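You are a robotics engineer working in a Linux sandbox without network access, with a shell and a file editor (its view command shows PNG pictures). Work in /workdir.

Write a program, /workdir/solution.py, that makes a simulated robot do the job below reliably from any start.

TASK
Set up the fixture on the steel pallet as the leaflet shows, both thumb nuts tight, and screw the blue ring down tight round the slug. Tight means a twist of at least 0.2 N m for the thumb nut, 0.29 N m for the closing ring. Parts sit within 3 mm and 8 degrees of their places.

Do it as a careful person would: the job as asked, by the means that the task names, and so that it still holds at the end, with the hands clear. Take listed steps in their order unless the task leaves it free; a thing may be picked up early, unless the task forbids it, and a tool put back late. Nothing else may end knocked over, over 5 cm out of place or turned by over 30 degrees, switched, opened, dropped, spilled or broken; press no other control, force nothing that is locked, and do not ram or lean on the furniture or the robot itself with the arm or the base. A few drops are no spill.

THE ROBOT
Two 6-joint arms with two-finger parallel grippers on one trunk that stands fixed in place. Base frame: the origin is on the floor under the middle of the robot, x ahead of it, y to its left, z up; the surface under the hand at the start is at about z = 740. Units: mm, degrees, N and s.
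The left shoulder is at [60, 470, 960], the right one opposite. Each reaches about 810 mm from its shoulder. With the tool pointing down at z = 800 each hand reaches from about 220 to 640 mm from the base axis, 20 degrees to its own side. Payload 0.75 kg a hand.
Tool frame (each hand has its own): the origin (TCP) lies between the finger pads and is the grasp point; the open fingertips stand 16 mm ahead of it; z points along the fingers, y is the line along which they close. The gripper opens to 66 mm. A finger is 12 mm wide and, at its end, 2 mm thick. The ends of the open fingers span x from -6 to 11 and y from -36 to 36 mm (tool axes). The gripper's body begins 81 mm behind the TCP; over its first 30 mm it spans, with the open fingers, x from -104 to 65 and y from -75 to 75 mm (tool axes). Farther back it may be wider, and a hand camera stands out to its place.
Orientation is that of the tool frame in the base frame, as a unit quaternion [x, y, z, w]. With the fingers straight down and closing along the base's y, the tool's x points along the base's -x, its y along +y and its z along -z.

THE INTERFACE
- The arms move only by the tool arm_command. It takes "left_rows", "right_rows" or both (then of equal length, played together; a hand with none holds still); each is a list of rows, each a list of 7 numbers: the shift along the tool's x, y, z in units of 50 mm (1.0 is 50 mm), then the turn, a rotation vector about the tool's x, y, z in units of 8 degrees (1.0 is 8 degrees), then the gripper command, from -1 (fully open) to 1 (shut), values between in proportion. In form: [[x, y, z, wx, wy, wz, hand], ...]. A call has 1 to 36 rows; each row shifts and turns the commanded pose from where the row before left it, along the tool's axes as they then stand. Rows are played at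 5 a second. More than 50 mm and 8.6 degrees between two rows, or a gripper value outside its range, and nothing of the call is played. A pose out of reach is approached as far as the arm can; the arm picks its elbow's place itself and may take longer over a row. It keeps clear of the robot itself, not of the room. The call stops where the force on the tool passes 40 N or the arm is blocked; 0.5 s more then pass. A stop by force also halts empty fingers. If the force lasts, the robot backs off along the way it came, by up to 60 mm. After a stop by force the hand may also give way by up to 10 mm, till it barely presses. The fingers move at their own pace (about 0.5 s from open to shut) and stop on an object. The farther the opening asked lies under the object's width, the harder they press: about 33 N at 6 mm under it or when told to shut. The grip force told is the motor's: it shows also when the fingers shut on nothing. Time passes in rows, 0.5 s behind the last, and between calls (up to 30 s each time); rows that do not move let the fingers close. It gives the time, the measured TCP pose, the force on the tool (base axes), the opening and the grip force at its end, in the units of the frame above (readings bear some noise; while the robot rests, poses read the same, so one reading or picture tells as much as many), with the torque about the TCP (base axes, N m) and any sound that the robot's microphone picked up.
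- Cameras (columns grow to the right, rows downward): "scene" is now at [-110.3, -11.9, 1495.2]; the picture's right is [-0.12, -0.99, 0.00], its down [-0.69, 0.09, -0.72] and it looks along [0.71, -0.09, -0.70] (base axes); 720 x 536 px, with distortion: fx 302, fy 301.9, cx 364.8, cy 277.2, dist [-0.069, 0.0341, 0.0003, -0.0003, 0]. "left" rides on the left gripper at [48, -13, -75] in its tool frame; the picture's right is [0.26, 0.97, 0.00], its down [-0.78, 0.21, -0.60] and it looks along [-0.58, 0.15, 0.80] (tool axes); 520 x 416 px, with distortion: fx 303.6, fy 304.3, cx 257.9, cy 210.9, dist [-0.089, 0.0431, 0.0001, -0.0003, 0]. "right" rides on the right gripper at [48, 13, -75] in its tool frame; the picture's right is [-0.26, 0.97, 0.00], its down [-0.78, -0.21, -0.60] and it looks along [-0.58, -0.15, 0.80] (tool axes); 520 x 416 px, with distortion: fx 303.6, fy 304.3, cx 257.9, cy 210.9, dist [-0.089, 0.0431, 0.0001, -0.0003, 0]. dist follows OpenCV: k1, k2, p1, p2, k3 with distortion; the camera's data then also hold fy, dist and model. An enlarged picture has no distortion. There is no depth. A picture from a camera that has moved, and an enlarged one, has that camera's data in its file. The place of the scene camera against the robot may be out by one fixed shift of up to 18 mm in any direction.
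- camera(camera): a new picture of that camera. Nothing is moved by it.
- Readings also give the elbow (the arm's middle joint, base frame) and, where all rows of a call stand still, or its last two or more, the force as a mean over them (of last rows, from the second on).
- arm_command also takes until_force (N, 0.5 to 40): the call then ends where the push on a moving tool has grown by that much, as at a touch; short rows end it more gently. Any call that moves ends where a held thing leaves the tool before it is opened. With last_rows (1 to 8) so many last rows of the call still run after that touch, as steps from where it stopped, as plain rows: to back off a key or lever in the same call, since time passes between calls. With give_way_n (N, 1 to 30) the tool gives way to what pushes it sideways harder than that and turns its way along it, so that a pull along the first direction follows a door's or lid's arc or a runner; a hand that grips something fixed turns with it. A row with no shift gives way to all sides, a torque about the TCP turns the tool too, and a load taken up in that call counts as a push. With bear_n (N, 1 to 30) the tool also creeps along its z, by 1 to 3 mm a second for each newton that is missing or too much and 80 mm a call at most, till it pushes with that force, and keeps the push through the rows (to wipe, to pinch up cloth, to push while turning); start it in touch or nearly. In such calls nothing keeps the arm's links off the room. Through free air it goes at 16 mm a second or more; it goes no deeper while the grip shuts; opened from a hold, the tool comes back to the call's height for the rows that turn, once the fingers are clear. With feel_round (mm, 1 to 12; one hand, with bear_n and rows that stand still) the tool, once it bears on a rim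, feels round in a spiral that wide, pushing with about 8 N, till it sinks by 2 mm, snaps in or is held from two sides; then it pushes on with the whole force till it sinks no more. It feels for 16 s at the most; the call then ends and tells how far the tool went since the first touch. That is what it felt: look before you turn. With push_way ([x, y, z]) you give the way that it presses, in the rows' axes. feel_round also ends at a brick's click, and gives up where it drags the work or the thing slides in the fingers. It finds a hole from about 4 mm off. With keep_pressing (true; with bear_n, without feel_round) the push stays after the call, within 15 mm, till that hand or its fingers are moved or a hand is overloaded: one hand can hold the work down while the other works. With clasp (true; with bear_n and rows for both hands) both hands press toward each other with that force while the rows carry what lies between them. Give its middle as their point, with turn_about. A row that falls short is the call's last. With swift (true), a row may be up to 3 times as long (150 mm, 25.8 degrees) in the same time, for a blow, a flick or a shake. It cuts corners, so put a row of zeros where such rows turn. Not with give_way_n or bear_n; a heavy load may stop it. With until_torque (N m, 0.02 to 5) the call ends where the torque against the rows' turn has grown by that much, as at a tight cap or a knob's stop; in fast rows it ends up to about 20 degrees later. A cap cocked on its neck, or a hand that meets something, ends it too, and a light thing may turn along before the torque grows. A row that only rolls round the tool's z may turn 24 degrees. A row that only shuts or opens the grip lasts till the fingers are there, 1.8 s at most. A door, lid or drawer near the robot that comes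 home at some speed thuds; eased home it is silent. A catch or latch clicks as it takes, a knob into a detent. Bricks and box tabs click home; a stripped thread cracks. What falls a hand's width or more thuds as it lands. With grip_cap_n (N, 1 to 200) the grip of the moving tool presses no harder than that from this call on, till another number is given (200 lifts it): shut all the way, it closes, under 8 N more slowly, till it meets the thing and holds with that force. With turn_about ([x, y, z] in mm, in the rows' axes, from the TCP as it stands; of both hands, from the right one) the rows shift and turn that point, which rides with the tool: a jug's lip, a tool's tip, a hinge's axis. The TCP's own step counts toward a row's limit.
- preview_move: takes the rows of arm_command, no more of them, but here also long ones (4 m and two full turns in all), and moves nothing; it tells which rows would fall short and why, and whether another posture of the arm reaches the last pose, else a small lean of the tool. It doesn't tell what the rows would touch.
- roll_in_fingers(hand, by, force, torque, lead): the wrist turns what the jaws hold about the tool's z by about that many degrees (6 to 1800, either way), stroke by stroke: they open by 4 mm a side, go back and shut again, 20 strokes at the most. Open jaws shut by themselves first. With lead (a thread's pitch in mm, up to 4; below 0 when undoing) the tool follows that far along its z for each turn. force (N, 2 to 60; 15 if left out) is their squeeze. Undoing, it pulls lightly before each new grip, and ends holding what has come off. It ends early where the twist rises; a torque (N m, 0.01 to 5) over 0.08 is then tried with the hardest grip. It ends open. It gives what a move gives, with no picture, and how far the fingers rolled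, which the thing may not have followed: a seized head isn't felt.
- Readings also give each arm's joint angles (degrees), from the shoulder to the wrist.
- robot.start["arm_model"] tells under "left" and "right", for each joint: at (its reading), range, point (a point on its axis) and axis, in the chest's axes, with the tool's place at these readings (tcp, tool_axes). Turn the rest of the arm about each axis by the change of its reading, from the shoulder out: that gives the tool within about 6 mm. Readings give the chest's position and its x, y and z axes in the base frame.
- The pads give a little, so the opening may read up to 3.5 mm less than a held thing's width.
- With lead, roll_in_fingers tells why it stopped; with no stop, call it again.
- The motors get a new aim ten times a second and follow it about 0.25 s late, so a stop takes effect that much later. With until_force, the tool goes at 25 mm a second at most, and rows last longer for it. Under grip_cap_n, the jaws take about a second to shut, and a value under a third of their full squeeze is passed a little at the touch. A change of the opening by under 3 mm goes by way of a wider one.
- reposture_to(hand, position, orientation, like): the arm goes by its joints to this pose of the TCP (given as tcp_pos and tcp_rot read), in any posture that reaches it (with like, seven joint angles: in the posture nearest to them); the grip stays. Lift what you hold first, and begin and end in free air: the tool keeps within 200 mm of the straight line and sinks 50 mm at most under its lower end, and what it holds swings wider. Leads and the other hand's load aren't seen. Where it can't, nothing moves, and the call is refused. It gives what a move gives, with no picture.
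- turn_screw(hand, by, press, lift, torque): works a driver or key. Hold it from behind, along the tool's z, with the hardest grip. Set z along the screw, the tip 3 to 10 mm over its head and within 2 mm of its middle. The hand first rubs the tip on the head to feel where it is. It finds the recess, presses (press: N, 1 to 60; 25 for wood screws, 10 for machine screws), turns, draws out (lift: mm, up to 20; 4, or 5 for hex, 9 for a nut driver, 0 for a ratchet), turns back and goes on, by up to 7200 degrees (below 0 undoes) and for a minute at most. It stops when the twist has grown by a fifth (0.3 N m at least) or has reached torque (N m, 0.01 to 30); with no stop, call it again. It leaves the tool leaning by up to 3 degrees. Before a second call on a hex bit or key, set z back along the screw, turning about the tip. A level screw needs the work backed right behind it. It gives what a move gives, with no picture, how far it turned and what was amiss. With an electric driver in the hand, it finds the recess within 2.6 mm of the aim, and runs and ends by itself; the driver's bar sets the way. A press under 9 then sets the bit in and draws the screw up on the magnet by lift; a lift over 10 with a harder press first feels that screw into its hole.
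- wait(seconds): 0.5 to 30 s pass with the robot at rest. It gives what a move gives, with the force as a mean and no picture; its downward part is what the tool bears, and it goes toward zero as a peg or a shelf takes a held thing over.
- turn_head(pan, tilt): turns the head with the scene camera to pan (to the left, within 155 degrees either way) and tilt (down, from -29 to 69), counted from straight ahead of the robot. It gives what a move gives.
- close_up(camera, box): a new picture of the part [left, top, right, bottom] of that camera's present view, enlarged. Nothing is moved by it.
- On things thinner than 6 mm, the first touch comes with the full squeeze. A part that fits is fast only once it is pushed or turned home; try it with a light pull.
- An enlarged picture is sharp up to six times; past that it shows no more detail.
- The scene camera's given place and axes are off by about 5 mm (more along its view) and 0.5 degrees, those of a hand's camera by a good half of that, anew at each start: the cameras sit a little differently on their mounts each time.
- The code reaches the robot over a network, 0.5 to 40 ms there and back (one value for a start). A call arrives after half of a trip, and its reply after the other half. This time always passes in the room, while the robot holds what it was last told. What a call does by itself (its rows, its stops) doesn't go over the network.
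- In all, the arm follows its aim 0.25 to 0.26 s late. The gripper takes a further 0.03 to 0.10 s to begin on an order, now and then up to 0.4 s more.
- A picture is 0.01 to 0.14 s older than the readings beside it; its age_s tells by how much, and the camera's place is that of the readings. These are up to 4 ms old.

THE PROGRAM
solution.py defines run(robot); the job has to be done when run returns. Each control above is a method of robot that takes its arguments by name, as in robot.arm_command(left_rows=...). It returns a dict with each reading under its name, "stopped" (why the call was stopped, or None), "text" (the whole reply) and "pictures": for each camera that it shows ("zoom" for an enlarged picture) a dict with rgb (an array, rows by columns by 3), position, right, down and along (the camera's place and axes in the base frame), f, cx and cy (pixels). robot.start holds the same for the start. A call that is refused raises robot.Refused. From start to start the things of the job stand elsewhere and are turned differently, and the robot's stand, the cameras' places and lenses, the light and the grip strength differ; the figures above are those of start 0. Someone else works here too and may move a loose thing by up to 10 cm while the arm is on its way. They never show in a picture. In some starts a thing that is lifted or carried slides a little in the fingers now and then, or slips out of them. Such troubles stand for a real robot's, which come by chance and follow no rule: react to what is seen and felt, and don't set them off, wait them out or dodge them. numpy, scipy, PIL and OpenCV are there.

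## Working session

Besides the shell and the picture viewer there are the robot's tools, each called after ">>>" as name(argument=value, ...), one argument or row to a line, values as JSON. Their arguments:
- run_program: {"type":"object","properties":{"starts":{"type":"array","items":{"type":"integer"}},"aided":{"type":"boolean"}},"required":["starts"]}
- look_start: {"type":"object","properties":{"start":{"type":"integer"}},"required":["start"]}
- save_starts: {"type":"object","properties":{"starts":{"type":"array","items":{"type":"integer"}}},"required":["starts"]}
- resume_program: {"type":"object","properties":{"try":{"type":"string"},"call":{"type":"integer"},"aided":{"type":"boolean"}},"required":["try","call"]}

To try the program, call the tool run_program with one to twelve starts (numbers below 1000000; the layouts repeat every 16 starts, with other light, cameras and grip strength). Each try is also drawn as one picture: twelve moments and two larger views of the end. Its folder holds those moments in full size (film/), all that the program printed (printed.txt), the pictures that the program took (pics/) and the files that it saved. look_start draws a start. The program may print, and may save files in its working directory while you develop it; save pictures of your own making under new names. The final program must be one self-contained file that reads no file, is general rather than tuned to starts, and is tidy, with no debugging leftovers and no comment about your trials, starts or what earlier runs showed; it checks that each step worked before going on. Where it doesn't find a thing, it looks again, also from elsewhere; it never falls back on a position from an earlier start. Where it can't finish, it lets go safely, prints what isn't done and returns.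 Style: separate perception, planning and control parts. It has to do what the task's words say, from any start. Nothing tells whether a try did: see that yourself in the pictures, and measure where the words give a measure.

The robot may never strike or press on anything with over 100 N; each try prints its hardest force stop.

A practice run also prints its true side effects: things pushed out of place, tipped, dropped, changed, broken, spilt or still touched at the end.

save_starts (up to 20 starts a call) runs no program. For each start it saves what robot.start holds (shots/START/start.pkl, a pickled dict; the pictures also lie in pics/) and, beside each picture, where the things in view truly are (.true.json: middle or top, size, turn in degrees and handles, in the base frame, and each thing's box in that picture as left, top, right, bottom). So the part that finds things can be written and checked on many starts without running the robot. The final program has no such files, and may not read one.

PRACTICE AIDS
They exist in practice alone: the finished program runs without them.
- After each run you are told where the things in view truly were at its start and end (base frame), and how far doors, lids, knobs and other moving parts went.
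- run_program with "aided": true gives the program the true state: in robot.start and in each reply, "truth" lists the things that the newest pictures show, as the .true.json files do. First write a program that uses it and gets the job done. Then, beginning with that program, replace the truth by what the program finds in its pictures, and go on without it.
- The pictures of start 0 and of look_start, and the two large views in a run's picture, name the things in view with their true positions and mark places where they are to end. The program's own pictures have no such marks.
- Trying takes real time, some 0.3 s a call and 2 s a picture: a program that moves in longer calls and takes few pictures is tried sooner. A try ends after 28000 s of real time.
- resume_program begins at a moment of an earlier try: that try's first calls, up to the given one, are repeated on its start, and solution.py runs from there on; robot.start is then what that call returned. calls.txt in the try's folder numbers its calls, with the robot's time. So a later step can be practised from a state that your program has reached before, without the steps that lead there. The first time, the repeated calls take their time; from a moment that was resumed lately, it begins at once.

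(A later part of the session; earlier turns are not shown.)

```bash
cd /workdir; sed -n 1,270p src/i_job.py
```

```text
# =====================================================================================
# THE JOB
# =====================================================================================

class Handler:
    """Picks parts up and puts them down."""

    def __init__(self, world):
        self.world, self.planner = world, Planner(world)

    def park(self, arm):
        """Takes a hand out to its own side, clear of the other hand and of the scene camera's view."""
        side = np.sign(arm.chain.shoulder[1])
        goal = shift(330, side * 470, 1030) @ DOWNWARD
        if gap(arm.pose, goal)[0] > 30:
            if self.world.terrain is None:
                arm.follow(list(arm.q + np.outer(eased(10), arm.calibration.solve(goal) - arm.q)))
            else:
                self.travel(arm, goal)

    def make_way(self, arm):
        for other in self.world.link.arms:
            if other is not arm:
                self.park(other)

    def travel(self, arm, goal):
        path = self.planner.route(arm, goal)
        if path is None:
            raise Setback('there is no free path')
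        self.check(arm, arm.follow(path) if path else None)
        if gap(arm.pose, goal)[0] > 40:
            raise Setback('the hand does not get where it should')

    def check(self, arm, stopped=None):
        """Makes sure that a move ran to its end and that the load is still in the fingers."""
        if arm.load and arm.width < arm.grip_width - 4:
            self.world.bodies.remove(arm.load)
            kind, arm.load = arm.load.kind, None
            raise Setback(f'the {kind} slipped out of the fingers')
        if stopped:
            raise Setback(f'the arm was stopped: {stopped}')

    def carry_out(self, part, plan):
        """Makes a planned move, unless a close look shows that it needs a new plan."""
        arm, seat = plan.arm, plan.seat
        spin = inverse(seat.pose) @ plan.end if seat else None
        if not self.approach(part, plan):
            return self.lift(arm, 45)
        self.pick(arm, part, plan.grasp)
        if plan.slides:
            return self.slide(arm, plan)
        self.lift_off(arm)
        if seat:
            self.enter(arm, seat, spin)
            self.sink(arm, seat, spin)
            self.release(arm)
            self.gauge(arm, seat, part, 1.0 if seat.height(part) < seat.rest + 1.2 else 2.5)
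        else:
            self.set_down(arm, plan.end)

    # ---- picking

    def approach(self, part, plan):
        """Brings the open fingers round a part, looking twice; tells whether the plan still fits."""
        arm, grasp = plan.arm, plan.grasp

        def tool(back):
            return part.pose @ grasp.pose @ shift(-back * Z)

        def fits():
            self.world.confirm(arm, part)
            distance, angle = gap(plan.start, part.pose)
            return (distance < 30 and angle < 20 and self.planner.reaches(arm, tool(0))
                    and self.planner.room(tool(0), grasp.opening, part) > -Planner.SQUEEZE - 2)

        part.pose, arm.opening = plan.start, grasp.opening
        self.make_way(arm)
        self.travel(arm, tool(Planner.APPROACH))
        if not fits():
            return False
        above = tool(0.6 * Planner.APPROACH)
        self.check(arm, arm.follow(arm.line(above, 12) + arm.line(tool(3), 8, above)))
        return fits()

    def pick(self, arm, part, grasp):
        arm.trim(part.pose @ grasp.pose, 10 * Z, spread((0.9, 0.9, 1.3), 1.5), np.eye(3), 4)
        arm.set_opening(0, grip_cap_n=200)
        if abs(arm.width + arm.PAD_GIVE - grasp.width) > 3:
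            arm.set_opening(grasp.opening)
            self.world.refute(part)
            raise Setback(f'the fingers did not close on the {part.kind} as they should')
        self.take(arm, part, inverse(grasp.pose))

    @staticmethod
    def take(arm, part, planned):
        """Notes a part as held: closing has centred it between the pads and laid it along them."""
        offset = twist_to(planned, inverse(arm.pose) @ part.pose)
        offset[1] = offset[3] = offset[5] = 0
        arm.load, arm.hold, arm.grip_width = part, screw(offset, planned[:3, 3]) @ planned, arm.width
        part.sigma = spread((1.2, 0.4, 1.2), (1.0, 3.0, 1.5))
        arm.carry_load()
        arm.friction.loosen(0.5)
        arm.calibration.loosen(0.02)

    def lift_off(self, arm):
        """Makes sure that the arm can raise a plate before it carries it anywhere."""
        part, start = arm.load, arm.pose[2, 3]
        if part.kind in PLATES:
            for _ in range(2):
                self.lift(arm, 20)
                self.check(arm)
                if arm.pose[2, 3] > start + 5:
                    return
            self.release(arm)
            raise Setback(f'the {part.kind} is too heavy for the arm there')

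    def release(self, arm):
        """Lets go of the load where it is and draws the fingers back."""
        part = arm.load
        arm.relax()
        arm.load = None
        self.world.put(part, 1.5)
        arm.set_opening(arm.grip_width + 9)
        arm.friction.loosen(0.5)
        self.check(arm, arm.move(arm.pose @ shift(-32 * Z), 10))
        return part

    def withdraw(self, arm):
        """Frees a hand from whatever it was doing, and leaves its load on the board."""
        if not arm.load and arm.opening == 0:
            arm.set_opening(arm.width + 9)
        self.lift(arm, 45)
        if arm.load:
            end = self.planner.refuge(arm)
            if end is None:
                raise Setback(f'there is no place for the {arm.load.kind}')
            self.set_down(arm, end)

    def lift(self, arm, height):
        """Raises a hand that is low, drawing it toward the shoulder as far as its reach demands."""
        pose = arm.pose
        if pose[2, 3] < BOARD_Z + 170:
            goal = shift(height * (Z if arm.load else unit(Z - pose[:3, 2]))) @ pose
            shortfall = max(0.0, 3 - arm.chain.slack(arm.calibration.bare(goal)))
            arm.move(shift(-shortfall * unit(arm.chain.wrist(goal))) @ goal, 10)

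    def lower_and_open(self, arm):
        """Lets go of the load on whatever lies under it."""
        drop = arm.load.skin[:, 2].min() - BENCH_Z
        arm.push(arm.line(shift(-drop * Z) @ arm.pose, 5), until_force=12)
        self.release(arm)

    # ---- placing

    def sight(self, arm, point):
        """Measures the held part against the things below it."""
        sighting = self.world.look(arm, point, overhead=True)
        self.check(arm)
        return sighting

    def sight_seat(self, arm, seat, spin):
        """Measures the held part against the fixture; tells whether both are seen well, and the part is steady."""
        part, hold = arm.load, arm.hold
        sighting = self.sight(arm, part.pose[:3, 3])
        if sighting.turn_over(part):
            raise Setback(f'{seat.name} is upside down in the fingers')
        if not self.planner.reaches(arm, seat.pose @ spin @ inverse(arm.hold)):
            raise Setback(f'{seat.name} has turned too far in the fingers')
        if sighting.quality(self.world.fixture) < 0.58:
            arm.calibration = arm.calibration.doubted()
            return False
        distance, angle = gap(hold, arm.hold)
        return distance < 2.5 and angle < 4

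    def line_up(self, arm, pose, gap_mm, tolerance, tries):
        """Brings the held part over a pose, on the arc along which the shoulder would lower it there."""
        arc = arm.chain.jacobian(arm.q)[:3, 1]
        arc = arc / arc[2]
        return arm.trim(shift(gap_mm * arc) @ pose @ inverse(arm.hold), arm.hold[:3, 3], tolerance, np.c_[X, Y, arc], tries)

    def set_down(self, arm, end):
        """Rests the held part on the board."""
        part = arm.load
        self.travel(arm, shift(18 * Z) @ end @ inverse(arm.hold))
        hold = arm.hold
        self.sight(arm, part.middle)
        if part.kind in PLATES:  # the board levels a plate that sags between the fingers
            arm.hold = shift(carry(arm.hold @ inverse(hold), 9 * Z) - 9 * Z) @ hold
            arm.carry_load()
        end = shift(Z * (BOARD_Z - part.at(end).skin[:, 2].min())) @ end
        arm.move(shift(6 * Z) @ end @ inverse(arm.hold), 8)
        self.line_up(arm, end, 5, spread(2.5, 1.5), 2)
        arm.push(arm.line(shift(-3 * Z) @ end @ inverse(arm.hold), 3))
        self.check(arm)
        self.release(arm)
        part.pose = shift((part.pose - end)[:3, 3] * (1, 1, 0)) @ settled(part, end)
        self.world.put(part, 2.0)

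    def slide(self, arm, plan):
        """Draws the held part along the ground."""
        self.check(arm, arm.move(shift(1.5 * Z) @ plan.end @ inverse(plan.start) @ arm.pose, 5))
        part = self.release(arm)
        part.pose = shift((part.pose - plan.end)[:3, 3] * (1, 1, 0)) @ plan.end

    def enter(self, arm, seat, spin):
        """Starts the held part into its guide; spin is the turn that it is to have in its seat."""
        part = arm.load

        def tool(height):
            return shift(height * Z) @ seat.pose @ spin @ inverse(arm.hold)

        self.travel(arm, tool(seat.hover))
        for _ in range(3):
            if self.sight_seat(arm, seat, spin):
                break
            self.check(arm, arm.move(tool(seat.hover + 4), 7))
        else:
            raise Setback(f'{seat.name} and its seat are not seen well')
        for _ in range(6):
            self.check(arm, arm.move(tool(seat.entry + 4.5), 7))
            if not self.sight_seat(arm, seat, spin):
                continue
            yaw = 0.4 if part.kind in PLATES else 1.5
            miss = self.line_up(arm, shift(seat.entry * Z) @ seat.pose @ spin, 3.2, spread((0.45, 0.45, 1.5), (1.0, 1.0, yaw)), 8)
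            if miss > 3:
                continue
            start = seat.height(part)  # dev
            dip = arm.dip(seat.height(part) - seat.entry + 1.5)
            stopped = arm.push([(arm.q + dip) / 2, dip, dip] + arm.line(tool(seat.entry - 6.5), 2.5, arm.calibration.pose(dip)))
            if not stopped and seat.height(part) > seat.entry - 4 and arm.force[2] < 6:
                stopped = arm.push(arm.line(tool(seat.entry - 9), 3))
            say('   enter', part.kind, f'miss {miss:.1f} from {start - seat.entry:.1f} to {seat.height(part) - seat.entry:.1f}', twist_to(seat.pose, part.pose)[:2], arm.force)
            self.check(arm, stopped)
            if seat.height(part) < seat.entry - 4:
                return
            arm.relax()
            arm.move(tool(seat.entry + 9), 7)
        raise Setback(f'{seat.name} does not go in')

    def sink(self, arm, seat, spin):
        """Lowers a started part till it rests."""
        part = arm.load
        for beyond in (2, 5, 8):
            goal = shift((seat.rest - beyond) * Z) @ seat.pose @ spin
            stopped = arm.push(arm.line(goal @ inverse(arm.hold), 5), until_force=14)
            say('   sink', part.kind, f'{seat.height(part):.1f}', twist_to(seat.pose, part.pose)[:2], arm.force)
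            self.check(arm)
            if seat.height(part) < seat.rest + (12 if stopped else 1.2):
                return

    def gauge(self, arm, seat, part, doubt=2.5):
        """Measures how high a part that was let go sits in its guide, where it is known within the doubt."""
        part.sigma = spread((0.5, 0.5, doubt), 1.5)
        sighting = self.world.look(arm, part.middle, overhead=True)
        if sighting.share(part) < 0.68 or abs(seat.height(part) - seat.rest) > 2:
            upright = swing(part.axis, Z, part.middle) @ part.pose
            lowest = shift(seat.pose[:3, 3] - upright[:3, 3]) @ upright
            sighting.seek(part, [shift(height * Z) @ lowest for height in np.arange(0, seat.entry + 3, 3.5)])
        if part.kind == 'nut' and part.loose:
            sighting.turn_over(part)
        if sighting.share(part) < 0.4:
            self.world.bodies.remove(part)
            raise Setback(f'{seat.name} is not where it was put')
        say('   gauge', f'{seat.height(part):.1f}', twist_to(seat.pose, part.pose)[:2], f'{angle_between(part.axis, Z):.1f}', f'{sighting.share(part):.2f}')
        return seat.height(part)


class Turner:
```

```bash
cd /workdir; sed -n 270,530p src/i_job.py
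```

```text
class Turner:
    """Screws a nut or the ring down: stroke by stroke with a light grip, then tight with the full one."""

    STROKE_GRIPS = dict(nut=25, ring=15)
    RESISTANCE, WRIST_STIFFNESS = 0.13, 0.09
    WRIST_FRICTION, ARM_FRICTION = 0.045, 0.1

    def __init__(self, handler, seat):
        self.handler, self.seat, self.part = handler, seat, seat.part
        self.arm, self.grasp, poses = handler.planner.strokes(self.part)
        if self.arm is None:
            raise Setback(f'no hand can turn {seat.name}')
        self.sweep = 5.0 * (len(poses) - 1)
        self.opening = min(self.grasp.width + 10, Arm.FULL_OPENING)
        self.first = inverse(self.part.pose) @ shift(2 * Z) @ poses[0] @ self.grasp.pose
        self.friction = self.ARM_FRICTION if self.grasp.lean else self.WRIST_FRICTION
        self.wanted = 1.5 * seat.twist + self.friction

    def screw_down(self):
        """Gives the twist that the part bore in the end."""
        say('SCREW', self.seat.name, self.arm.side, self.grasp.lean, self.sweep)
        handler, arm, twists = self.handler, self.arm, []
        handler.make_way(arm)
        arm.opening = self.opening
        handler.travel(arm, self.part.pose @ self.first @ shift(-30 * Z))
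        self.height()
        handler.check(arm, arm.move(self.part.pose @ self.first, 8))
        height = self.height()
        free = height > 0.6
        for _ in range(6):
            if free:
                self.run_down()
            twist = self.tighten()
            height, free = self.height(), twist < self.RESISTANCE and not twists
            if not free:
                twists.append(twist)
            if len(twists) == 3 or twist > 1.1 * self.seat.twist:
                break
        if twists and height > 3.2:
            self.back_off()
            raise Setback(f'{self.seat.name} jams before it is down')
        handler.check(arm, arm.move(arm.pose @ shift(-32 * Z), 10))
        if not twists:
            raise Setback(f'{self.seat.name} does not get tight')
        return max(twists)

    def height(self):
        return self.handler.gauge(self.arm, self.seat, self.part)

    def grip(self, force):
        """Closes the fingers round the part where a stroke begins."""
        arm = self.arm
        arm.trim(self.part.pose @ self.first, 10 * Z, spread((0.8, 0.8, 1.8), (1.0, 1.0, 5)), np.eye(3), 4)
        arm.set_opening(0, grip_cap_n=force)
        if abs(arm.width + arm.PAD_GIVE - self.grasp.width) > 3:
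            raise Setback(f'the fingers did not close on {self.seat.name} as they should')

    def swing_back(self):
        """Opens the fingers and turns them back to where a stroke begins; gives the angle."""
        arm = self.arm
        arm.set_opening(self.opening, grip_cap_n=200)
        first = self.part.pose @ self.first
        angle = (bearing(first[:3, 1]) - bearing(arm.pose[:3, 1]) + 20) % 360 - 20
        sunk = first[2, 3] - arm.pose[2, 3]
        self.handler.check(arm, arm.follow(self.arc(-angle, -sunk if sunk > 3 else 0.0)))
        return angle

    def arc(self, angle, press=0.0):
        """The joints' path that takes the hand clockwise round the part, leaning on it by so many mm."""
        arm = self.arm
        if self.grasp.lean == 0:
            return [arm.dip(press) + np.eye(6)[5] * share * angle for share in eased(abs(angle) / 22)]
        return [arm.calibration.solve(shift(-press * Z) @ turn(Z, -share * angle, self.part.middle) @ arm.pose)
                for share in eased(abs(angle) / 6)]

    def run_down(self):
        """Turns the part till it resists."""
        arm, unseen = self.arm, 0.0
        for _ in range(int(3300 / self.sweep) + 1):
            self.grip(self.STROKE_GRIPS[self.part.kind])
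            resists = arm.push(self.arc(self.sweep, 1.5), until_torque=self.RESISTANCE)
            strayed = norm((carry(arm.pose, 10 * Z) - self.part.middle)[:2]) > 4
            say('   stroke', f'{arm.q[5]:.0f}', arm.pose[:3, 3] - self.part.pose[:3, 3], arm.force, f'{arm.twist:.2f}', bool(resists), 'strayed' * int(strayed))
            unseen += self.swing_back()
            if resists or strayed or unseen > 500:
                unseen = 0.0
                if self.height() < 0.3 or resists:
                    return
        raise Setback(f'{self.seat.name} does not run down')

    def tighten(self):
        """Turns on in small steps; gives the highest twist that lasted for two readings.

        Where the fingers slip early, a quick turn follows, in which they hold more.
        """
        arm = self.arm
        self.grip(200)
        lead, pose, angle, twists = arm.aim - arm.q, arm.pose, 0.0, [0.0, 0.0]
        while angle < min(42, self.sweep) and min(twists[-2:]) < self.wanted:
            angle += np.clip((self.wanted - arm.twist) / self.WRIST_STIFFNESS, 0.8, 3.0)
            aim = arm.calibration.solve(turn(Z, -angle, self.part.middle) @ pose) + lead
            self.handler.check(arm, arm.command([arm.aim + np.eye(6)[5] * (aim - arm.aim) if self.grasp.lean == 0 else aim]))
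            twists.append(arm.twist)
            say(f'      tighten {angle:.1f} {arm.twist:.2f}', arm.force)
        borne = float(np.convolve(twists, (0.5, 0.5)).max()) - self.friction
        if borne < 1.25 * self.seat.twist and self.sweep > 90:
            arm.push(self.arc(40), until_torque=self.wanted)
            say('   quick', arm.link.reading['stopped'], arm.pose[:3, 3] - self.part.pose[:3, 3], arm.force)
        self.swing_back()
        return borne

    def back_off(self):
        """Undoes the part by one stroke."""
        self.arm.follow(self.arc(self.sweep))
        self.arm.set_opening(0, grip_cap_n=200)
        self.arm.push(self.arc(-self.sweep, 1.5), until_torque=2 * self.wanted)


class Job:
    """The steps of the leaflet, each checked before the next begins."""

    HEAD_POSES = ((3, 52, 1.0), (3, 48, 1.4), (20, 50, 1.4), (-15, 50, 1.4))
    LOOKOUTS = ((400, 230, -90), (330, 120, 0), (380, 150, 80))
    STEPS_PER_GROUP = 22

    def __init__(self, robot):
        self.link = Link(robot)
        self.world = World(self.link)
        self.handler = Handler(self.world)
        self.groups = []

    def work(self):
        self.begin()
        for seats in self.groups:
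            self.complete(seats)

    def begin(self):
        for arm in self.link.arms:
            self.world.calibrate_camera(arm)
            self.handler.park(arm)
        for head_pose in self.HEAD_POSES:
            view = self.world.find_kit(*head_pose)
            if view:
                self.groups = make_seats(self.world.pallet)
                return self.world.survey(view)
        raise Setback('the pallet is nowhere to be seen')

    def complete(self, seats):
        """Fills a group of seats, taking stock after each setback."""
        trouble = None
        for _ in range(self.STEPS_PER_GROUP):
            try:
                if trouble:
                    self.recover(seats)
                trouble = None
                self.step(seats)
            except Setback as setback:
                print(f'Trying again, because {setback}.')
                say('SETBACK', setback)
                trouble = setback
            if all(seat.finished for seat in seats) and not trouble:
                return
        raise Setback(trouble or f'{seats[0].name} does not get to its place')

    def step(self, seats):
        for seat in seats:
            if seat.part and not seat.finished:
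                seat.borne = Turner(self.handler, seat).screw_down()
                say('BORNE', seat.name, seat.borne)
                return
        empty = [seat for seat in seats if not seat.part]
        if empty:
            self.advance(empty)
            self.note_seated(seats)

    def loose(self, kind):
        return [body for body in self.world.bodies if body.loose and body.kind == kind]

    def note_seated(self, seats):
        for seat in seats:
            if seat.part not in self.world.bodies:
                seat.part = next((part for part in self.loose(seat.kind) if seat.holds(part)), None)
                if seat.part:
                    seat.part.loose, seat.part.sigma = False, spread(0.2, 0.3)

    def advance(self, seats):
        """Brings one part to one of the empty seats, or a step nearer to it."""
        handler, kind = self.handler, seats[0].kind
        if not self.loose(kind):
            self.search(kind)
        stuck = [part for part in self.loose(kind) if any(seat.guides(part) for seat in seats)]
        plans = [(handler.planner.transfer(part, seats), part) for part in stuck or self.loose(kind)]
        plan, part = min(plans, key=lambda entry: entry[0].cost)
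        if plan.arm is None:
            self.world.refute(part)
            raise Setback(f'no hand can take the {kind}')
        say('PLAN', kind, plan.arm.side, f'cost {plan.cost:.2f} lean {plan.grasp.lean} depth {plan.grasp.depth} seat {bool(plan.seat)}', part.middle, plan.start[:3, 2], plan.end[:3, 3], plan.end[:3, 2])
        try:
            handler.carry_out(part, plan)
        except Setback:
            handler.planner.shunned.append((plan.arm, (plan.end if plan.arm.load else plan.start) @ plan.grasp.pose))
            raise

    def clear_hands(self):
        for arm in self.link.arms:
            self.handler.withdraw(arm)
        for arm in self.link.arms:
            self.handler.park(arm)

    def recover(self, seats):
        """Frees the hands and looks at the whole bench again."""
        self.clear_hands()
        self.world.survey(self.world.mosaic(), seats)
        self.note_seated(seats)

    def search(self, kind):
        """Looks for a part that the survey missed: farther round, then from the hands."""
        self.clear_hands()
        self.world.survey(self.world.mosaic(4, 3, 1.4))
        for arm, (x, y, yaw) in itertools.product(self.link.arms, self.LOOKOUTS):
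            if not self.loose(kind):
                side = np.sign(arm.chain.shoulder[1])
                self.handler.make_way(arm)
                arm.opening = arm.FULL_OPENING
                self.handler.travel(arm, shift(x, side * y, BOARD_Z + 165) @ turn(Z, side * yaw) @ DOWNWARD)
                self.world.scan(arm)
        if not self.loose(kind):
            self.world.refuted.clear()
            raise Setback(f'the {kind} is nowhere to be seen')

    def stand_down(self):
        """Lets go of everything and takes the hands away from the work."""
        for arm in self.link.arms:
            for action in (self.handler.withdraw, lambda arm: arm.load and self.handler.lower_and_open(arm), self.handler.park):
                try:
                    action(arm)
                except Setback as setback:
                    print(f'While clearing the {arm.side} hand, {setback}.')

    def undone(self):
        seats = [seat for group in self.groups for seat in group]
        return [seat.fault for seat in seats if seat.fault] if seats else ['nothing is in place']


def run(robot):
    job = Job(robot)
    try:
        job.work()
    except Setback as setback:
        print(f'Giving up, because {setback}.')
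    job.stand_down()
    undone = job.undone()
    print('Not done: ' + '; '.join(undone) + '.' if undone else 'The fixture is set up, and both nuts and the ring are tight.')
```

```bash
cd /workdir; cat src/b_models.py; cat src/f_kinematics.py
```

```text
# The kit. A part's origin is the middle of its foot and its z points up; a jaw's origin lies
# on the axis of its bore, with its back toward y.
BENCH_Z, BOARD_THICKNESS = 740.0, 18.0
BOARD_Z = BENCH_Z + BOARD_THICKNESS
BOARD_SIZE = np.array([539.0, 299.0])
PALLET_TOP, STUD_TOP, STUD_X, PIN_X = 22.0, 69.2, 62.0, 38.0
RISER_TOP, FLANGE_TOP, BOSS_TOP = 14.0, 12.0, 36.0
PIN_DEPTH, BORE_DEPTH, RING_Z, JAW_RADIUS = 16.0, 24.0, 60.0, 18.1
HEIGHT = dict(pin=40.0, slug=58.0, nut=17.0, ring=30.0, jaw=38.0, riser=RISER_TOP, chuck=BOSS_TOP)
ROUND_KINDS, PLATES = ('pin', 'slug', 'nut', 'ring'), ('riser', 'chuck')
UP, DOWN, OUT, IN = (0, 1), (0, -1), (1, 0), (-1, 0)


def drill(shape, z, holes, face=UP):
    for (x, radius), sign in itertools.product(holes, (-1, 1)):
        shape.circle(radius, z, face, face, centre=(sign * x, 0), weight=1.5)


def make_pallet():
    shape = Shape()
    shape.slab(169.8, 99.8, 0, PALLET_TOP - 0.3)
    drill(shape, PALLET_TOP, [(PIN_X, 5.25)])
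    for x in (-STUD_X, STUD_X):
        shape.tube(4.0, PALLET_TOP, STUD_TOP, centre=(x, 0), bevel=1.0)
        shape.barrel(3.85, PALLET_TOP + 1, STUD_TOP - 2, (x, 0), 0.6)
        shape.circle(3.0, STUD_TOP, UP, (1, 1), (x, 0), 0.6)
    return shape


def make_plate(thickness):
    shape = Shape()
    shape.slab(149.7, 55.8, 0.2, thickness - 0.1)
    for z, face in ((thickness - 0.1, UP), (0.2, DOWN)):
        drill(shape, z, [(PIN_X, 5.43), (STUD_X, 4.78)], face)
    return shape


def make_chuck():
    shape = make_plate(FLANGE_TOP)
    shape.tube(23.0, FLANGE_TOP, BOSS_TOP, 18.5, bevel=1.3)
    shape.barrel(23.0, FLANGE_TOP + 8, BOSS_TOP - 2, weight=0.5)
    shape.circle(21.85, BOSS_TOP, UP, (1, 1), weight=0.8)
    shape.circle(19.65, BOSS_TOP, UP, (-1, 1), weight=0.6)
    shape.circle(18.45, BOSS_TOP - 1.2, IN, (-1, 1), weight=0.8)
    shape.circle(22.7, FLANGE_TOP, UP, OUT, weight=0.5, hollow=1)
    return shape


def make_rod(radius, length, chamfer, depth):
    shape = Shape()
    shape.tube(radius, 0, length, bevel=chamfer + 0.2)
    shape.skin = np.vstack([shape.skin, np.outer(np.arange(6, length - 4, 7), Z)])
    shape.barrel(radius, depth, length - depth, weight=0.7)
    for end, face, sign in ((length, UP, 1), (0, DOWN, -1)):
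        shape.circle(radius - chamfer, end, face, (1, sign))
        shape.circle(radius, end - sign * depth, OUT, (1, sign), weight=0.7)
    return shape


def make_nut():
    shape = Shape()
    shape.tube(13.0, 5.0, 17.0, 4.3, bevel=1.0)
    shape.tube(8.0, 0.0, 7.0, 4.3, bevel=1.0)
    shape.barrel(12.9, 6.0, 15.5)
    shape.barrel(8.0, 0.5, 4.5, weight=0.5)
    shape.circle(12.25, 17.0, UP, (1, 1))
    shape.circle(12.9, 5.7, DOWN, OUT)
    shape.circle(7.95, 0.4, DOWN, OUT, weight=0.7)
    for end, face, sign in ((17.0, UP, 1), (0.0, DOWN, -1)):
        shape.circle(5.04, end, face, (-1, sign))
        shape.circle(4.3, end - sign * 0.9, (-1, sign), (-1, sign), weight=0.7)
    return shape


def make_ring():
    shape = Shape()
    shape.tube(29.0, 0.0, 26.0, 23.3, bevel=1.3)
    shape.tube(27.0, 24.0, 30.0, 14.1, bevel=1.3)
    shape.barrel(29.0, 2.0, 24.0)
    shape.circle(25.85, 30.0, UP, (1, 1))
    shape.circle(14.8, 30.0, UP, (-1, 1))
    shape.circle(14.1, 29.0, IN, (-1, 1), weight=0.6)
    shape.circle(28.5, 0.5, OUT, DOWN)
    shape.circle(24.0, 0.0, DOWN, DOWN)
    return shape


def make_jaw():
    outer, inner, cut, top = JAW_RADIUS, 13.0, 2.0, HEIGHT['jaw']
    shape = Shape()
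    shape.tube(outer, 0, top, inner, bevel=0.8, cut=cut)
    shape.barrel(outer, 1, top - 1, half_angle=83)
    for end, face, sign, bore in ((top, UP, 1, 14.55), (0.0, DOWN, -1, inner)):
        shape.circle(outer, end - sign * 0.7, OUT, (1, sign), half_angle=83)
        shape.circle(outer - 0.75, end, face, (1, sign), half_angle=83, weight=0.3)
        shape.circle(bore, end, face, (-1, max(sign, 0)), half_angle=81)
    shape.circle(inner, top - 1.5, IN, (-1, 1), half_angle=81, weight=0.7)
    for sign in (-1, 1):
        far, near = (sign * np.sqrt(radius ** 2 - cut ** 2) for radius in (outer, inner))
        shape.line((far, cut, 1), (far, cut, top - 1), -Y, sign * X, step=2)
        shape.line((near, cut, 1), (near, cut, top - 2), -Y, -sign * X, 0.4, step=2)
        shape.line((near, cut, 0), (far - 0.7 * sign, cut, 0), -Y, -Z, step=1.5)
        shape.line((near + 1.5 * sign, cut, top), (far - 0.7 * sign, cut, top), -Y, Z, step=1.5)
    return shape


def make_board():
    shape = Shape()
    shape.slab(*BOARD_SIZE, -BOARD_THICKNESS, -0.5, 0.3, step=10)
    shape.deck = 0.0
    return shape


def make_holder():
    shape = Shape()
    shape.slab(79.8, 27.8, 0, 19.8)
    drill(shape, 19.8, [(23.0, 5.5)])
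    return shape


def make_finger(side):
    """One finger in the tool's frame when the gripper is shut."""
    def section(z):
        back = 16.0 - z
        wide, inner, outer = 5.05 + 0.308 * back, 0.065 * back, 0.3 + 0.262 * back
        return [np.array([2.55 + a * (wide - c), side * b, z])
                for a in (1, -1) for b, c in ((inner, 0), (outer, 0.06 * back))]

    shape, tip, waist = Shape(), section(16.0), section(-24.0)
    shape.hull(tip + section(-40.0), bevel=1.0, step=3)
    shape.hull(section(-36.0) + [(x, side * y, z) for x in (-22, 27) for y in (7.5, 30) for z in (-50, -81)], step=8)
    shape.line(tip[0], waist[0], -side * Y, unit((1, 0, 0.3)), step=1.5)
    shape.line(tip[2], waist[2], -side * Y, unit((-1, 0, 0.3)), step=1.5)
    shape.line(tip[1], waist[1], unit((0, side, 0.3)), unit((1, 0, 0.3)), step=1.5)
    shape.line(tip[0], tip[2], -side * Y, Z, 2.0, step=1.0)
    return shape


def make_palm():
    """The gripper's body with its cameras."""
    shape = Shape()
    shape.box((-28, -92, -125), (40, 92, -81), 12)
    shape.box((-110, -30, -175), (30, 30, -102), 12)
    shape.box((46, -30, -105), (70, 30, -68), 8)
    return shape


def trunk_distance(points):
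    """How far points are from the robot's platform and the pedestals of its arms."""
    x, y, z = points.T
    return np.minimum(np.maximum(x - 180, z - 842), np.maximum(np.hypot(x - 60, np.abs(y) - 470) - 130, z - 1000))


SHAPES = dict(pallet=make_pallet(), riser=make_plate(RISER_TOP), chuck=make_chuck(), nut=make_nut(),
              pin=make_rod(5.0, 40.0, 1.25, 1.4), slug=make_rod(12.5, 58.0, 1.4, 1.7), ring=make_ring(),
              jaw=make_jaw(), board=make_board(), holder=make_holder(), palm=make_palm())
FINGERS = {side: make_finger(side) for side in (-1, 1)}


# =====================================================================================
# CONTROL
# =====================================================================================

class Chain:
    """Kinematics of one arm: waist, shoulder, elbow, forearm roll, wrist pitch, wrist roll."""

    LIMITS = np.array([173, 180, 180, 173, 124.5, 173])

    def __init__(self, model, chest):
        points = np.array(model['point']) + chest
        self.shoulder, elbow, wrist = points[1], points[3], points[5]
        self.lengths = norm(elbow - self.shoulder), norm(wrist - elbow), norm(model['tcp'] + chest - wrist)
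        hand = np.sign(model['axis'][0][2])
        crook = angle_between(elbow - self.shoulder, wrist - elbow) - model['at'][3]
        self.signs = np.array([hand, 1, 1, hand, 1, hand])
        self.zeros = np.array([0, -crook, crook, 0, 0, 0])

    def from_reading(self, angles):
        return np.delete(angles, 2) * self.signs + self.zeros

    def links(self, q):
        upper, fore, hand = self.lengths
        steps = ((self.shoulder, Z), (0 * Z, Y), (upper * Z, Y), (fore * Z, Z), (0 * Z, Y), (0 * Z, Z))
        poses = [np.eye(4)]
        for (offset, axis), angle in zip(steps, q):
            poses.append(poses[-1] @ shift(offset) @ turn(axis, angle))
        return poses[1:] + [poses[-1] @ shift(hand * Z)]

    def forward(self, q):
        return self.links(q)[-1]

    def jacobian(self, q, back=0.0):
        """The twist for a degree of each joint, at a point so far behind the TCP."""
        links = self.links(q)
        axes = np.array([link[:3, k] for link, k in zip(links, (2, 1, 1, 2, 1, 2))])
        levers = carry(links[-1], -back * Z) - np.array([link[:3, 3] for link in links[:6]])
        return np.radians(np.hstack([np.cross(axes, levers), axes]).T)

    def wrist(self, poses):
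        return poses[..., :3, 3] - self.lengths[2] * poses[..., :3, 2] - self.shoulder

    @staticmethod
    def least_bend(wrist):
        """The elbow stays clear of its stretch, and bends more for a low wrist, as the shoulder nears its stop."""
        droop = np.degrees(np.arccos(wrist[..., 2] / np.linalg.norm(wrist, axis=-1)))
        return np.maximum(15.0, 1.7 * (droop - 75))

    def slack(self, poses):
        """How much farther the wrist could go from the shoulder."""
        wrist = self.wrist(poses)
        return sum(self.lengths[:2]) * np.cos(np.radians(self.least_bend(wrist) / 2)) - np.linalg.norm(wrist, axis=-1)

    @staticmethod
    def burden(q):
        """The load on the shoulder when the hand holds a plate, as a share of what it can lift."""
        _, lift, bend, twist, pitch, _ = np.radians(np.moveaxis(q, -1, 0))
        outward = np.sin(lift + bend) * np.cos(pitch) + np.cos(lift + bend) * np.sin(pitch) * np.cos(twist)
        return 0.612 * np.sin(lift) + 0.387 * np.sin(lift + bend) + 0.134 * outward

    def solve(self, poses, elbow_offset=0.0):
        """Joint angles of poses; one out of reach is approached as far as the arm can."""
        (upper, fore, _), wrist = self.lengths, self.wrist(poses)
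        x, y, z = np.moveaxis(wrist, -1, 0)
        cosine = (x * x + y * y + z * z - upper ** 2 - fore ** 2) / (2 * upper * fore)
        bend = np.maximum(np.arccos(np.clip(cosine, -1, 1)), np.radians(self.least_bend(wrist) + elbow_offset))
        lift = np.arctan2(np.hypot(x, y), z) - np.arctan2(fore * np.sin(bend), upper + fore * np.cos(bend))
        waist, slope = np.arctan2(y, x), lift + bend
        row_x, row_y, row_z = np.moveaxis(poses[..., :3, :3], (-2, -1), (0, 1))
        out, side = np.cos(waist) * row_x + np.sin(waist) * row_y, np.cos(waist) * row_y - np.sin(waist) * row_x
        below, ahead = np.cos(slope) * out - np.sin(slope) * row_z, np.sin(slope) * out + np.cos(slope) * row_z
        return np.degrees(np.stack([waist, lift, bend, np.arctan2(side[2], below[2]), np.arccos(np.clip(ahead[2], -1, 1)),
                                    np.arctan2(ahead[1], -ahead[0])], -1))
```

```bash
cd /workdir; cat dev/sub.py; cat dev/t21.py; cat dev/t43.py; cat /tmp/plan_before.txt | head -60
```

```text
def sub(p,a,b,n=1):
    p='/workdir/'+p; s=open(p).read(); assert s.count(a)>=1,(p,a); open(p,'w').write(s.replace(a,b) if n==0 else s.replace(a,b,n))
def cut(p,a,b,new):
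    "replace from start of a up to start of b (None: end)"
    p='/workdir/'+p; s=open(p).read(); i=s.index(a); j=len(s) if b is None else s.index(b,i+1); open(p,'w').write(s[:i]+new+s[j:])
from lib import *
class Fake:
    def __init__(s,st): s.start=st
def mk(s):
    st=pickle.load(open(f'/workdir/shots/{s}/start.pkl','rb'))
    job=Job(Fake(st)); w=job.world
    pose,bs=pickle.load(open(f'/tmp/world{s}.pkl','rb')); w.bodies=[Body(k,p) for k,p in bs]; w.pallet,w.board=w.bodies[:2]
    v=stitch(survey_views(s),1500); v.pose=pose
    for b in w.bodies:
        if b.kind in w.KIT: w.put(b,1.5)
    w.terrain=Terrain(Finder(v,w.board),w.bodies); job.groups=make_seats(w.pallet)
    return job
if __name__=='__main__':
  for s in map(int,sys.argv[1:]):
    job=mk(s); w=job.world; P=job.handler.planner; out=[]; t0=time.time()
    for seats in job.groups:
        for it in range(8):
            empty=[x for x in seats if not x.part]
            if not empty: break
            plan,part=min(((P.transfer(p,empty),p) for p in job.loose(seats[0].kind)),key=lambda e:e[0].cost)
            if plan.arm is None: out.append(f'{part.kind}:NONE{part.middle.round()}'); [setattr(x,'part',1) for x in empty]; break
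            ln=lambda p: angle_between((p@plan.grasp.pose)[:3,2],-Z)
            out.append(f'{part.kind}:{plan.arm.side[0]}{plan.cost:.1f}({ln(plan.start):.0f},{ln(plan.end):.0f})'+('>' if plan.seat is None else ''))
            part.pose=plan.end if plan.seat else settled(part,plan.end)
            if plan.end[2,2]<.999: out[-1]+=f't{angle_between(plan.end[:3,2],Z):.0f}'
            if plan.seat is not None:
                x=plan.seat; x.part=part; part.loose=False
                if x.twist:
                    a,g,ps=P.strokes(part); out.append(f'[{a.side[0]}{g.lean}/{len(ps)*5}]' if a else '[NOSTROKE]')
    print(s,f'{time.time()-t0:.0f}s',' '.join(out),flush=True)
from t32 import *
job,seats=rebuild('030_start65','jaw',6); P=job.handler.planner; part=job.loose('jaw')[0]; w=job.world
for name,st in (('down',turn(X,90)),('up',turn(X,-90)),('up12',turn(X,-90)@turn(Z,12)),('inv',turn(X,180))):
    for xy in ((468,-146),(350,-150),(560,-100),(400,200)):
        out=[]
        for yaw in (0,70,160,250):
            part.pose=resting(part,shift(*xy,0)@turn(Z,yaw)@st); p=P.transfer(part,seats[:1])
            out.append('NONE' if p.arm is None else f'{p.cost:.0f}:l{p.grasp.lean}d{p.grasp.depth}z{p.end[2,2]:.0f}r{P.room(p.start@p.grasp.pose,p.grasp.opening,part):.1f}')
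        print(name,xy,*out,flush=True)
0 4s pin:r0.0(0,0) pin:l0.6(10,10) riser:l2.1(20,20) chuck:l1.7(14,27) nut:r0.2(0,0) [r0/305] nut:r0.7(5,5) [l0/305] jaw:r0.4(0,0) jaw:r0.8(0,0) slug:r0.9(15,15) ring:r0.5(25,0) [r0/305]
1 6s pin:r0.2(5,5) pin:r0.9(20,20) riser:l1.9(15,15) chuck:l1.2(27,27) nut:r0.1(0,0) [r0/305] nut:r2.0(27,27) [l0/305] jaw:r1.8(15,15) jaw:r2.0(20,20) slug:r9.5(1,0)>t90 slug:r4.4(42,48) ring:r0.5(15,15) [r-10/125]
2 16s pin:r0.1(0,0) pin:r0.3(10,10) riser:l3.3(27,27) chuck:l2.2(27,27) nut:r0.2(1,0) [r0/305] nut:r9.9(29,42)>t20 nut:r1.0(15,15) [l-5/135] jaw:r0.7(5,5) jaw:r1.0(5,5) slug:r9.3(36,47)>t8 slug:r0.4(5,5) ring:r0.1(5,5) [r0/310]
3 5s pin:l0.0(0,0) pin:r1.2(27,27) riser:l0.8(13,0) chuck:l0.3(10,10) nut:r0.1(0,0) [l0/305] nut:r2.2(27,27) [l0/305] jaw:r2.6(27,27) jaw:r3.1(20,20) slug:l0.1(0,0) ring:l0.0(0,0) [l0/305]
4 12s pin:l0.1(0,0) pin:l0.3(10,10) riser:l0.6(0,0) chuck:l6.3(36,25)>t30 chuck:l0.1(5,5) nut:r0.9(10,10) [r-10/135] nut:r4.4(35,35) [l0/310] jaw:r2.8(0,0)> jaw:l0.6(0,0) jaw:r3.0(0,0)> jaw:l0.7(5,5) slug:l0.3(5,5) ring:r1.4(27,27) [l0/305]
5 7s pin:l0.0(0,0) pin:l0.7(15,15) riser:l0.6(0,0) chuck:l0.0(0,0) nut:l1.2(17,15) [l0/305] nut:r1.4(20,20) [l0/310] jaw:l2.8(20,20) jaw:r3.0(10,10)> jaw:l0.4(0,0) slug:r2.3(0,0)> slug:l0.1(0,0) ring:l1.0(20,20) [l0/305]
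6 4s pin:r0.1(5,5) pin:r0.8(15,15) riser:l1.5(15,15) chuck:l1.3(27,27) nut:r0.1(0,0) [r0/310] nut:r0.3(5,5) [l0/305] jaw:r0.4(0,0) jaw:r0.8(0,0) slug:r0.3(5,5) ring:r3.1(19,42) [r0/310]
7 3s pin:l0.2(5,5) pin:l1.8(20,20) riser:l1.6(6,15) chuck:l0.6(15,15) nut:r0.1(0,0) [r0/305] nut:r0.5(5,5) [l0/305] jaw:r0.4(0,0) jaw:r0.8(0,0) slug:r0.1(0,0) ring:r1.9(12,27) [r0/305]
8 13s pin:r0.0(0,0) pin:r0.7(15,15) riser:l6.4(31,5)> riser:r1.2(0,0) chuck:l6.9(37,40)>t15 chuck:r0.0(0,0) nut:r0.1(0,0) [r0/305] nut:l1.2(20,20) [r0/305] jaw:r0.4(0,0) jaw:r0.8(0,0) slug:r9.3(15,15)>t90 slug:r4.1(48,42) ring:r0.0(0,0) [r0/305]
9 3s pin:l0.2(5,5) pin:l0.9(20,20) riser:l1.3(15,15) chuck:l0.9(20,20) nut:l0.1(0,0) [l0/305] nut:r0.1(0,0) [r0/305] jaw:r1.9(20,20) jaw:r2.1(20,20) slug:r1.0(15,15) ring:r0.8(20,20) [l-10/125]
10 6s pin:l0.4(10,10) pin:l1.5(20,20) riser:l1.9(15,15) chuck:l0.8(15,15) nut:r0.2(0,0) [r0/305] nut:r2.1(27,27) [l0/305] jaw:r2.1(20,20) jaw:r2.4(20,20) slug:r1.2(15,15) ring:r9.5(43,45)>t30 ring:r0.6(15,15) [l-20/135]
11 7s pin:l0.0(0,0) pin:l0.3(5,5) riser:l0.6(0,0) chuck:l0.1(0,0) nut:l1.0(5,5) [l0/310] nut:r2.3(0,0)> nut:l0.1(0,0) [l0/305] jaw:l0.5(0,0) jaw:r2.7(0,0)> jaw:l0.4(0,0) slug:l0.1(0,0) ring:l1.5(27,27) [l0/310]
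12 5s pin:r0.0(0,0) pin:r0.3(10,10) riser:l2.2(28,20) chuck:l3.5(35,35) nut:r0.1(0,0) [r0/305] nut:r0.5(5,5) [l0/310] jaw:r0.4(0,0) jaw:r0.8(0,0) slug:r0.1(0,0) ring:r0.5(15,15) [r0/305]
13 21s pin:l0.0(0,0) pin:l0.0(0,0) riser:l0.5(0,0) chuck:l0.1(0,0) nut:r1.2(20,20) [l0/305] nut:l19.7(24,15)>t90 nut:l4.0(48,42) [l0/305] jaw:r2.7(27,27) jaw:r2.8(0,0)> jaw:l0.5(0,0) slug:r1.2(20,20) ring:r1.5(3,27) [l0/305]
14 23s pin:l0.0(0,0) pin:l0.1(0,0) riser:l0.4(0,0) chuck:l3.2(35,35) nut:r0.1(0,0) [l0/305] nut:r15.5(41,48)>t90 nut:l5.9(50,42) [l0/310] jaw:r2.4(20,20) jaw:r2.8(20,20) slug:l0.3(0,0) ring:r0.6(15,15) [l0/305]
15 6s pin:l0.2(5,5) pin:l0.8(20,20) riser:l1.3(0,0)> riser:l1.3(10,10) chuck:l0.4(10,10) nut:r0.1(0,0) [r0/310] nut:r2.1(27,27) [l0/305] jaw:r1.8(15,15) jaw:r2.0(15,15) slug:r0.9(15,15) ring:l2.8(35,35) [l-10/135]
```

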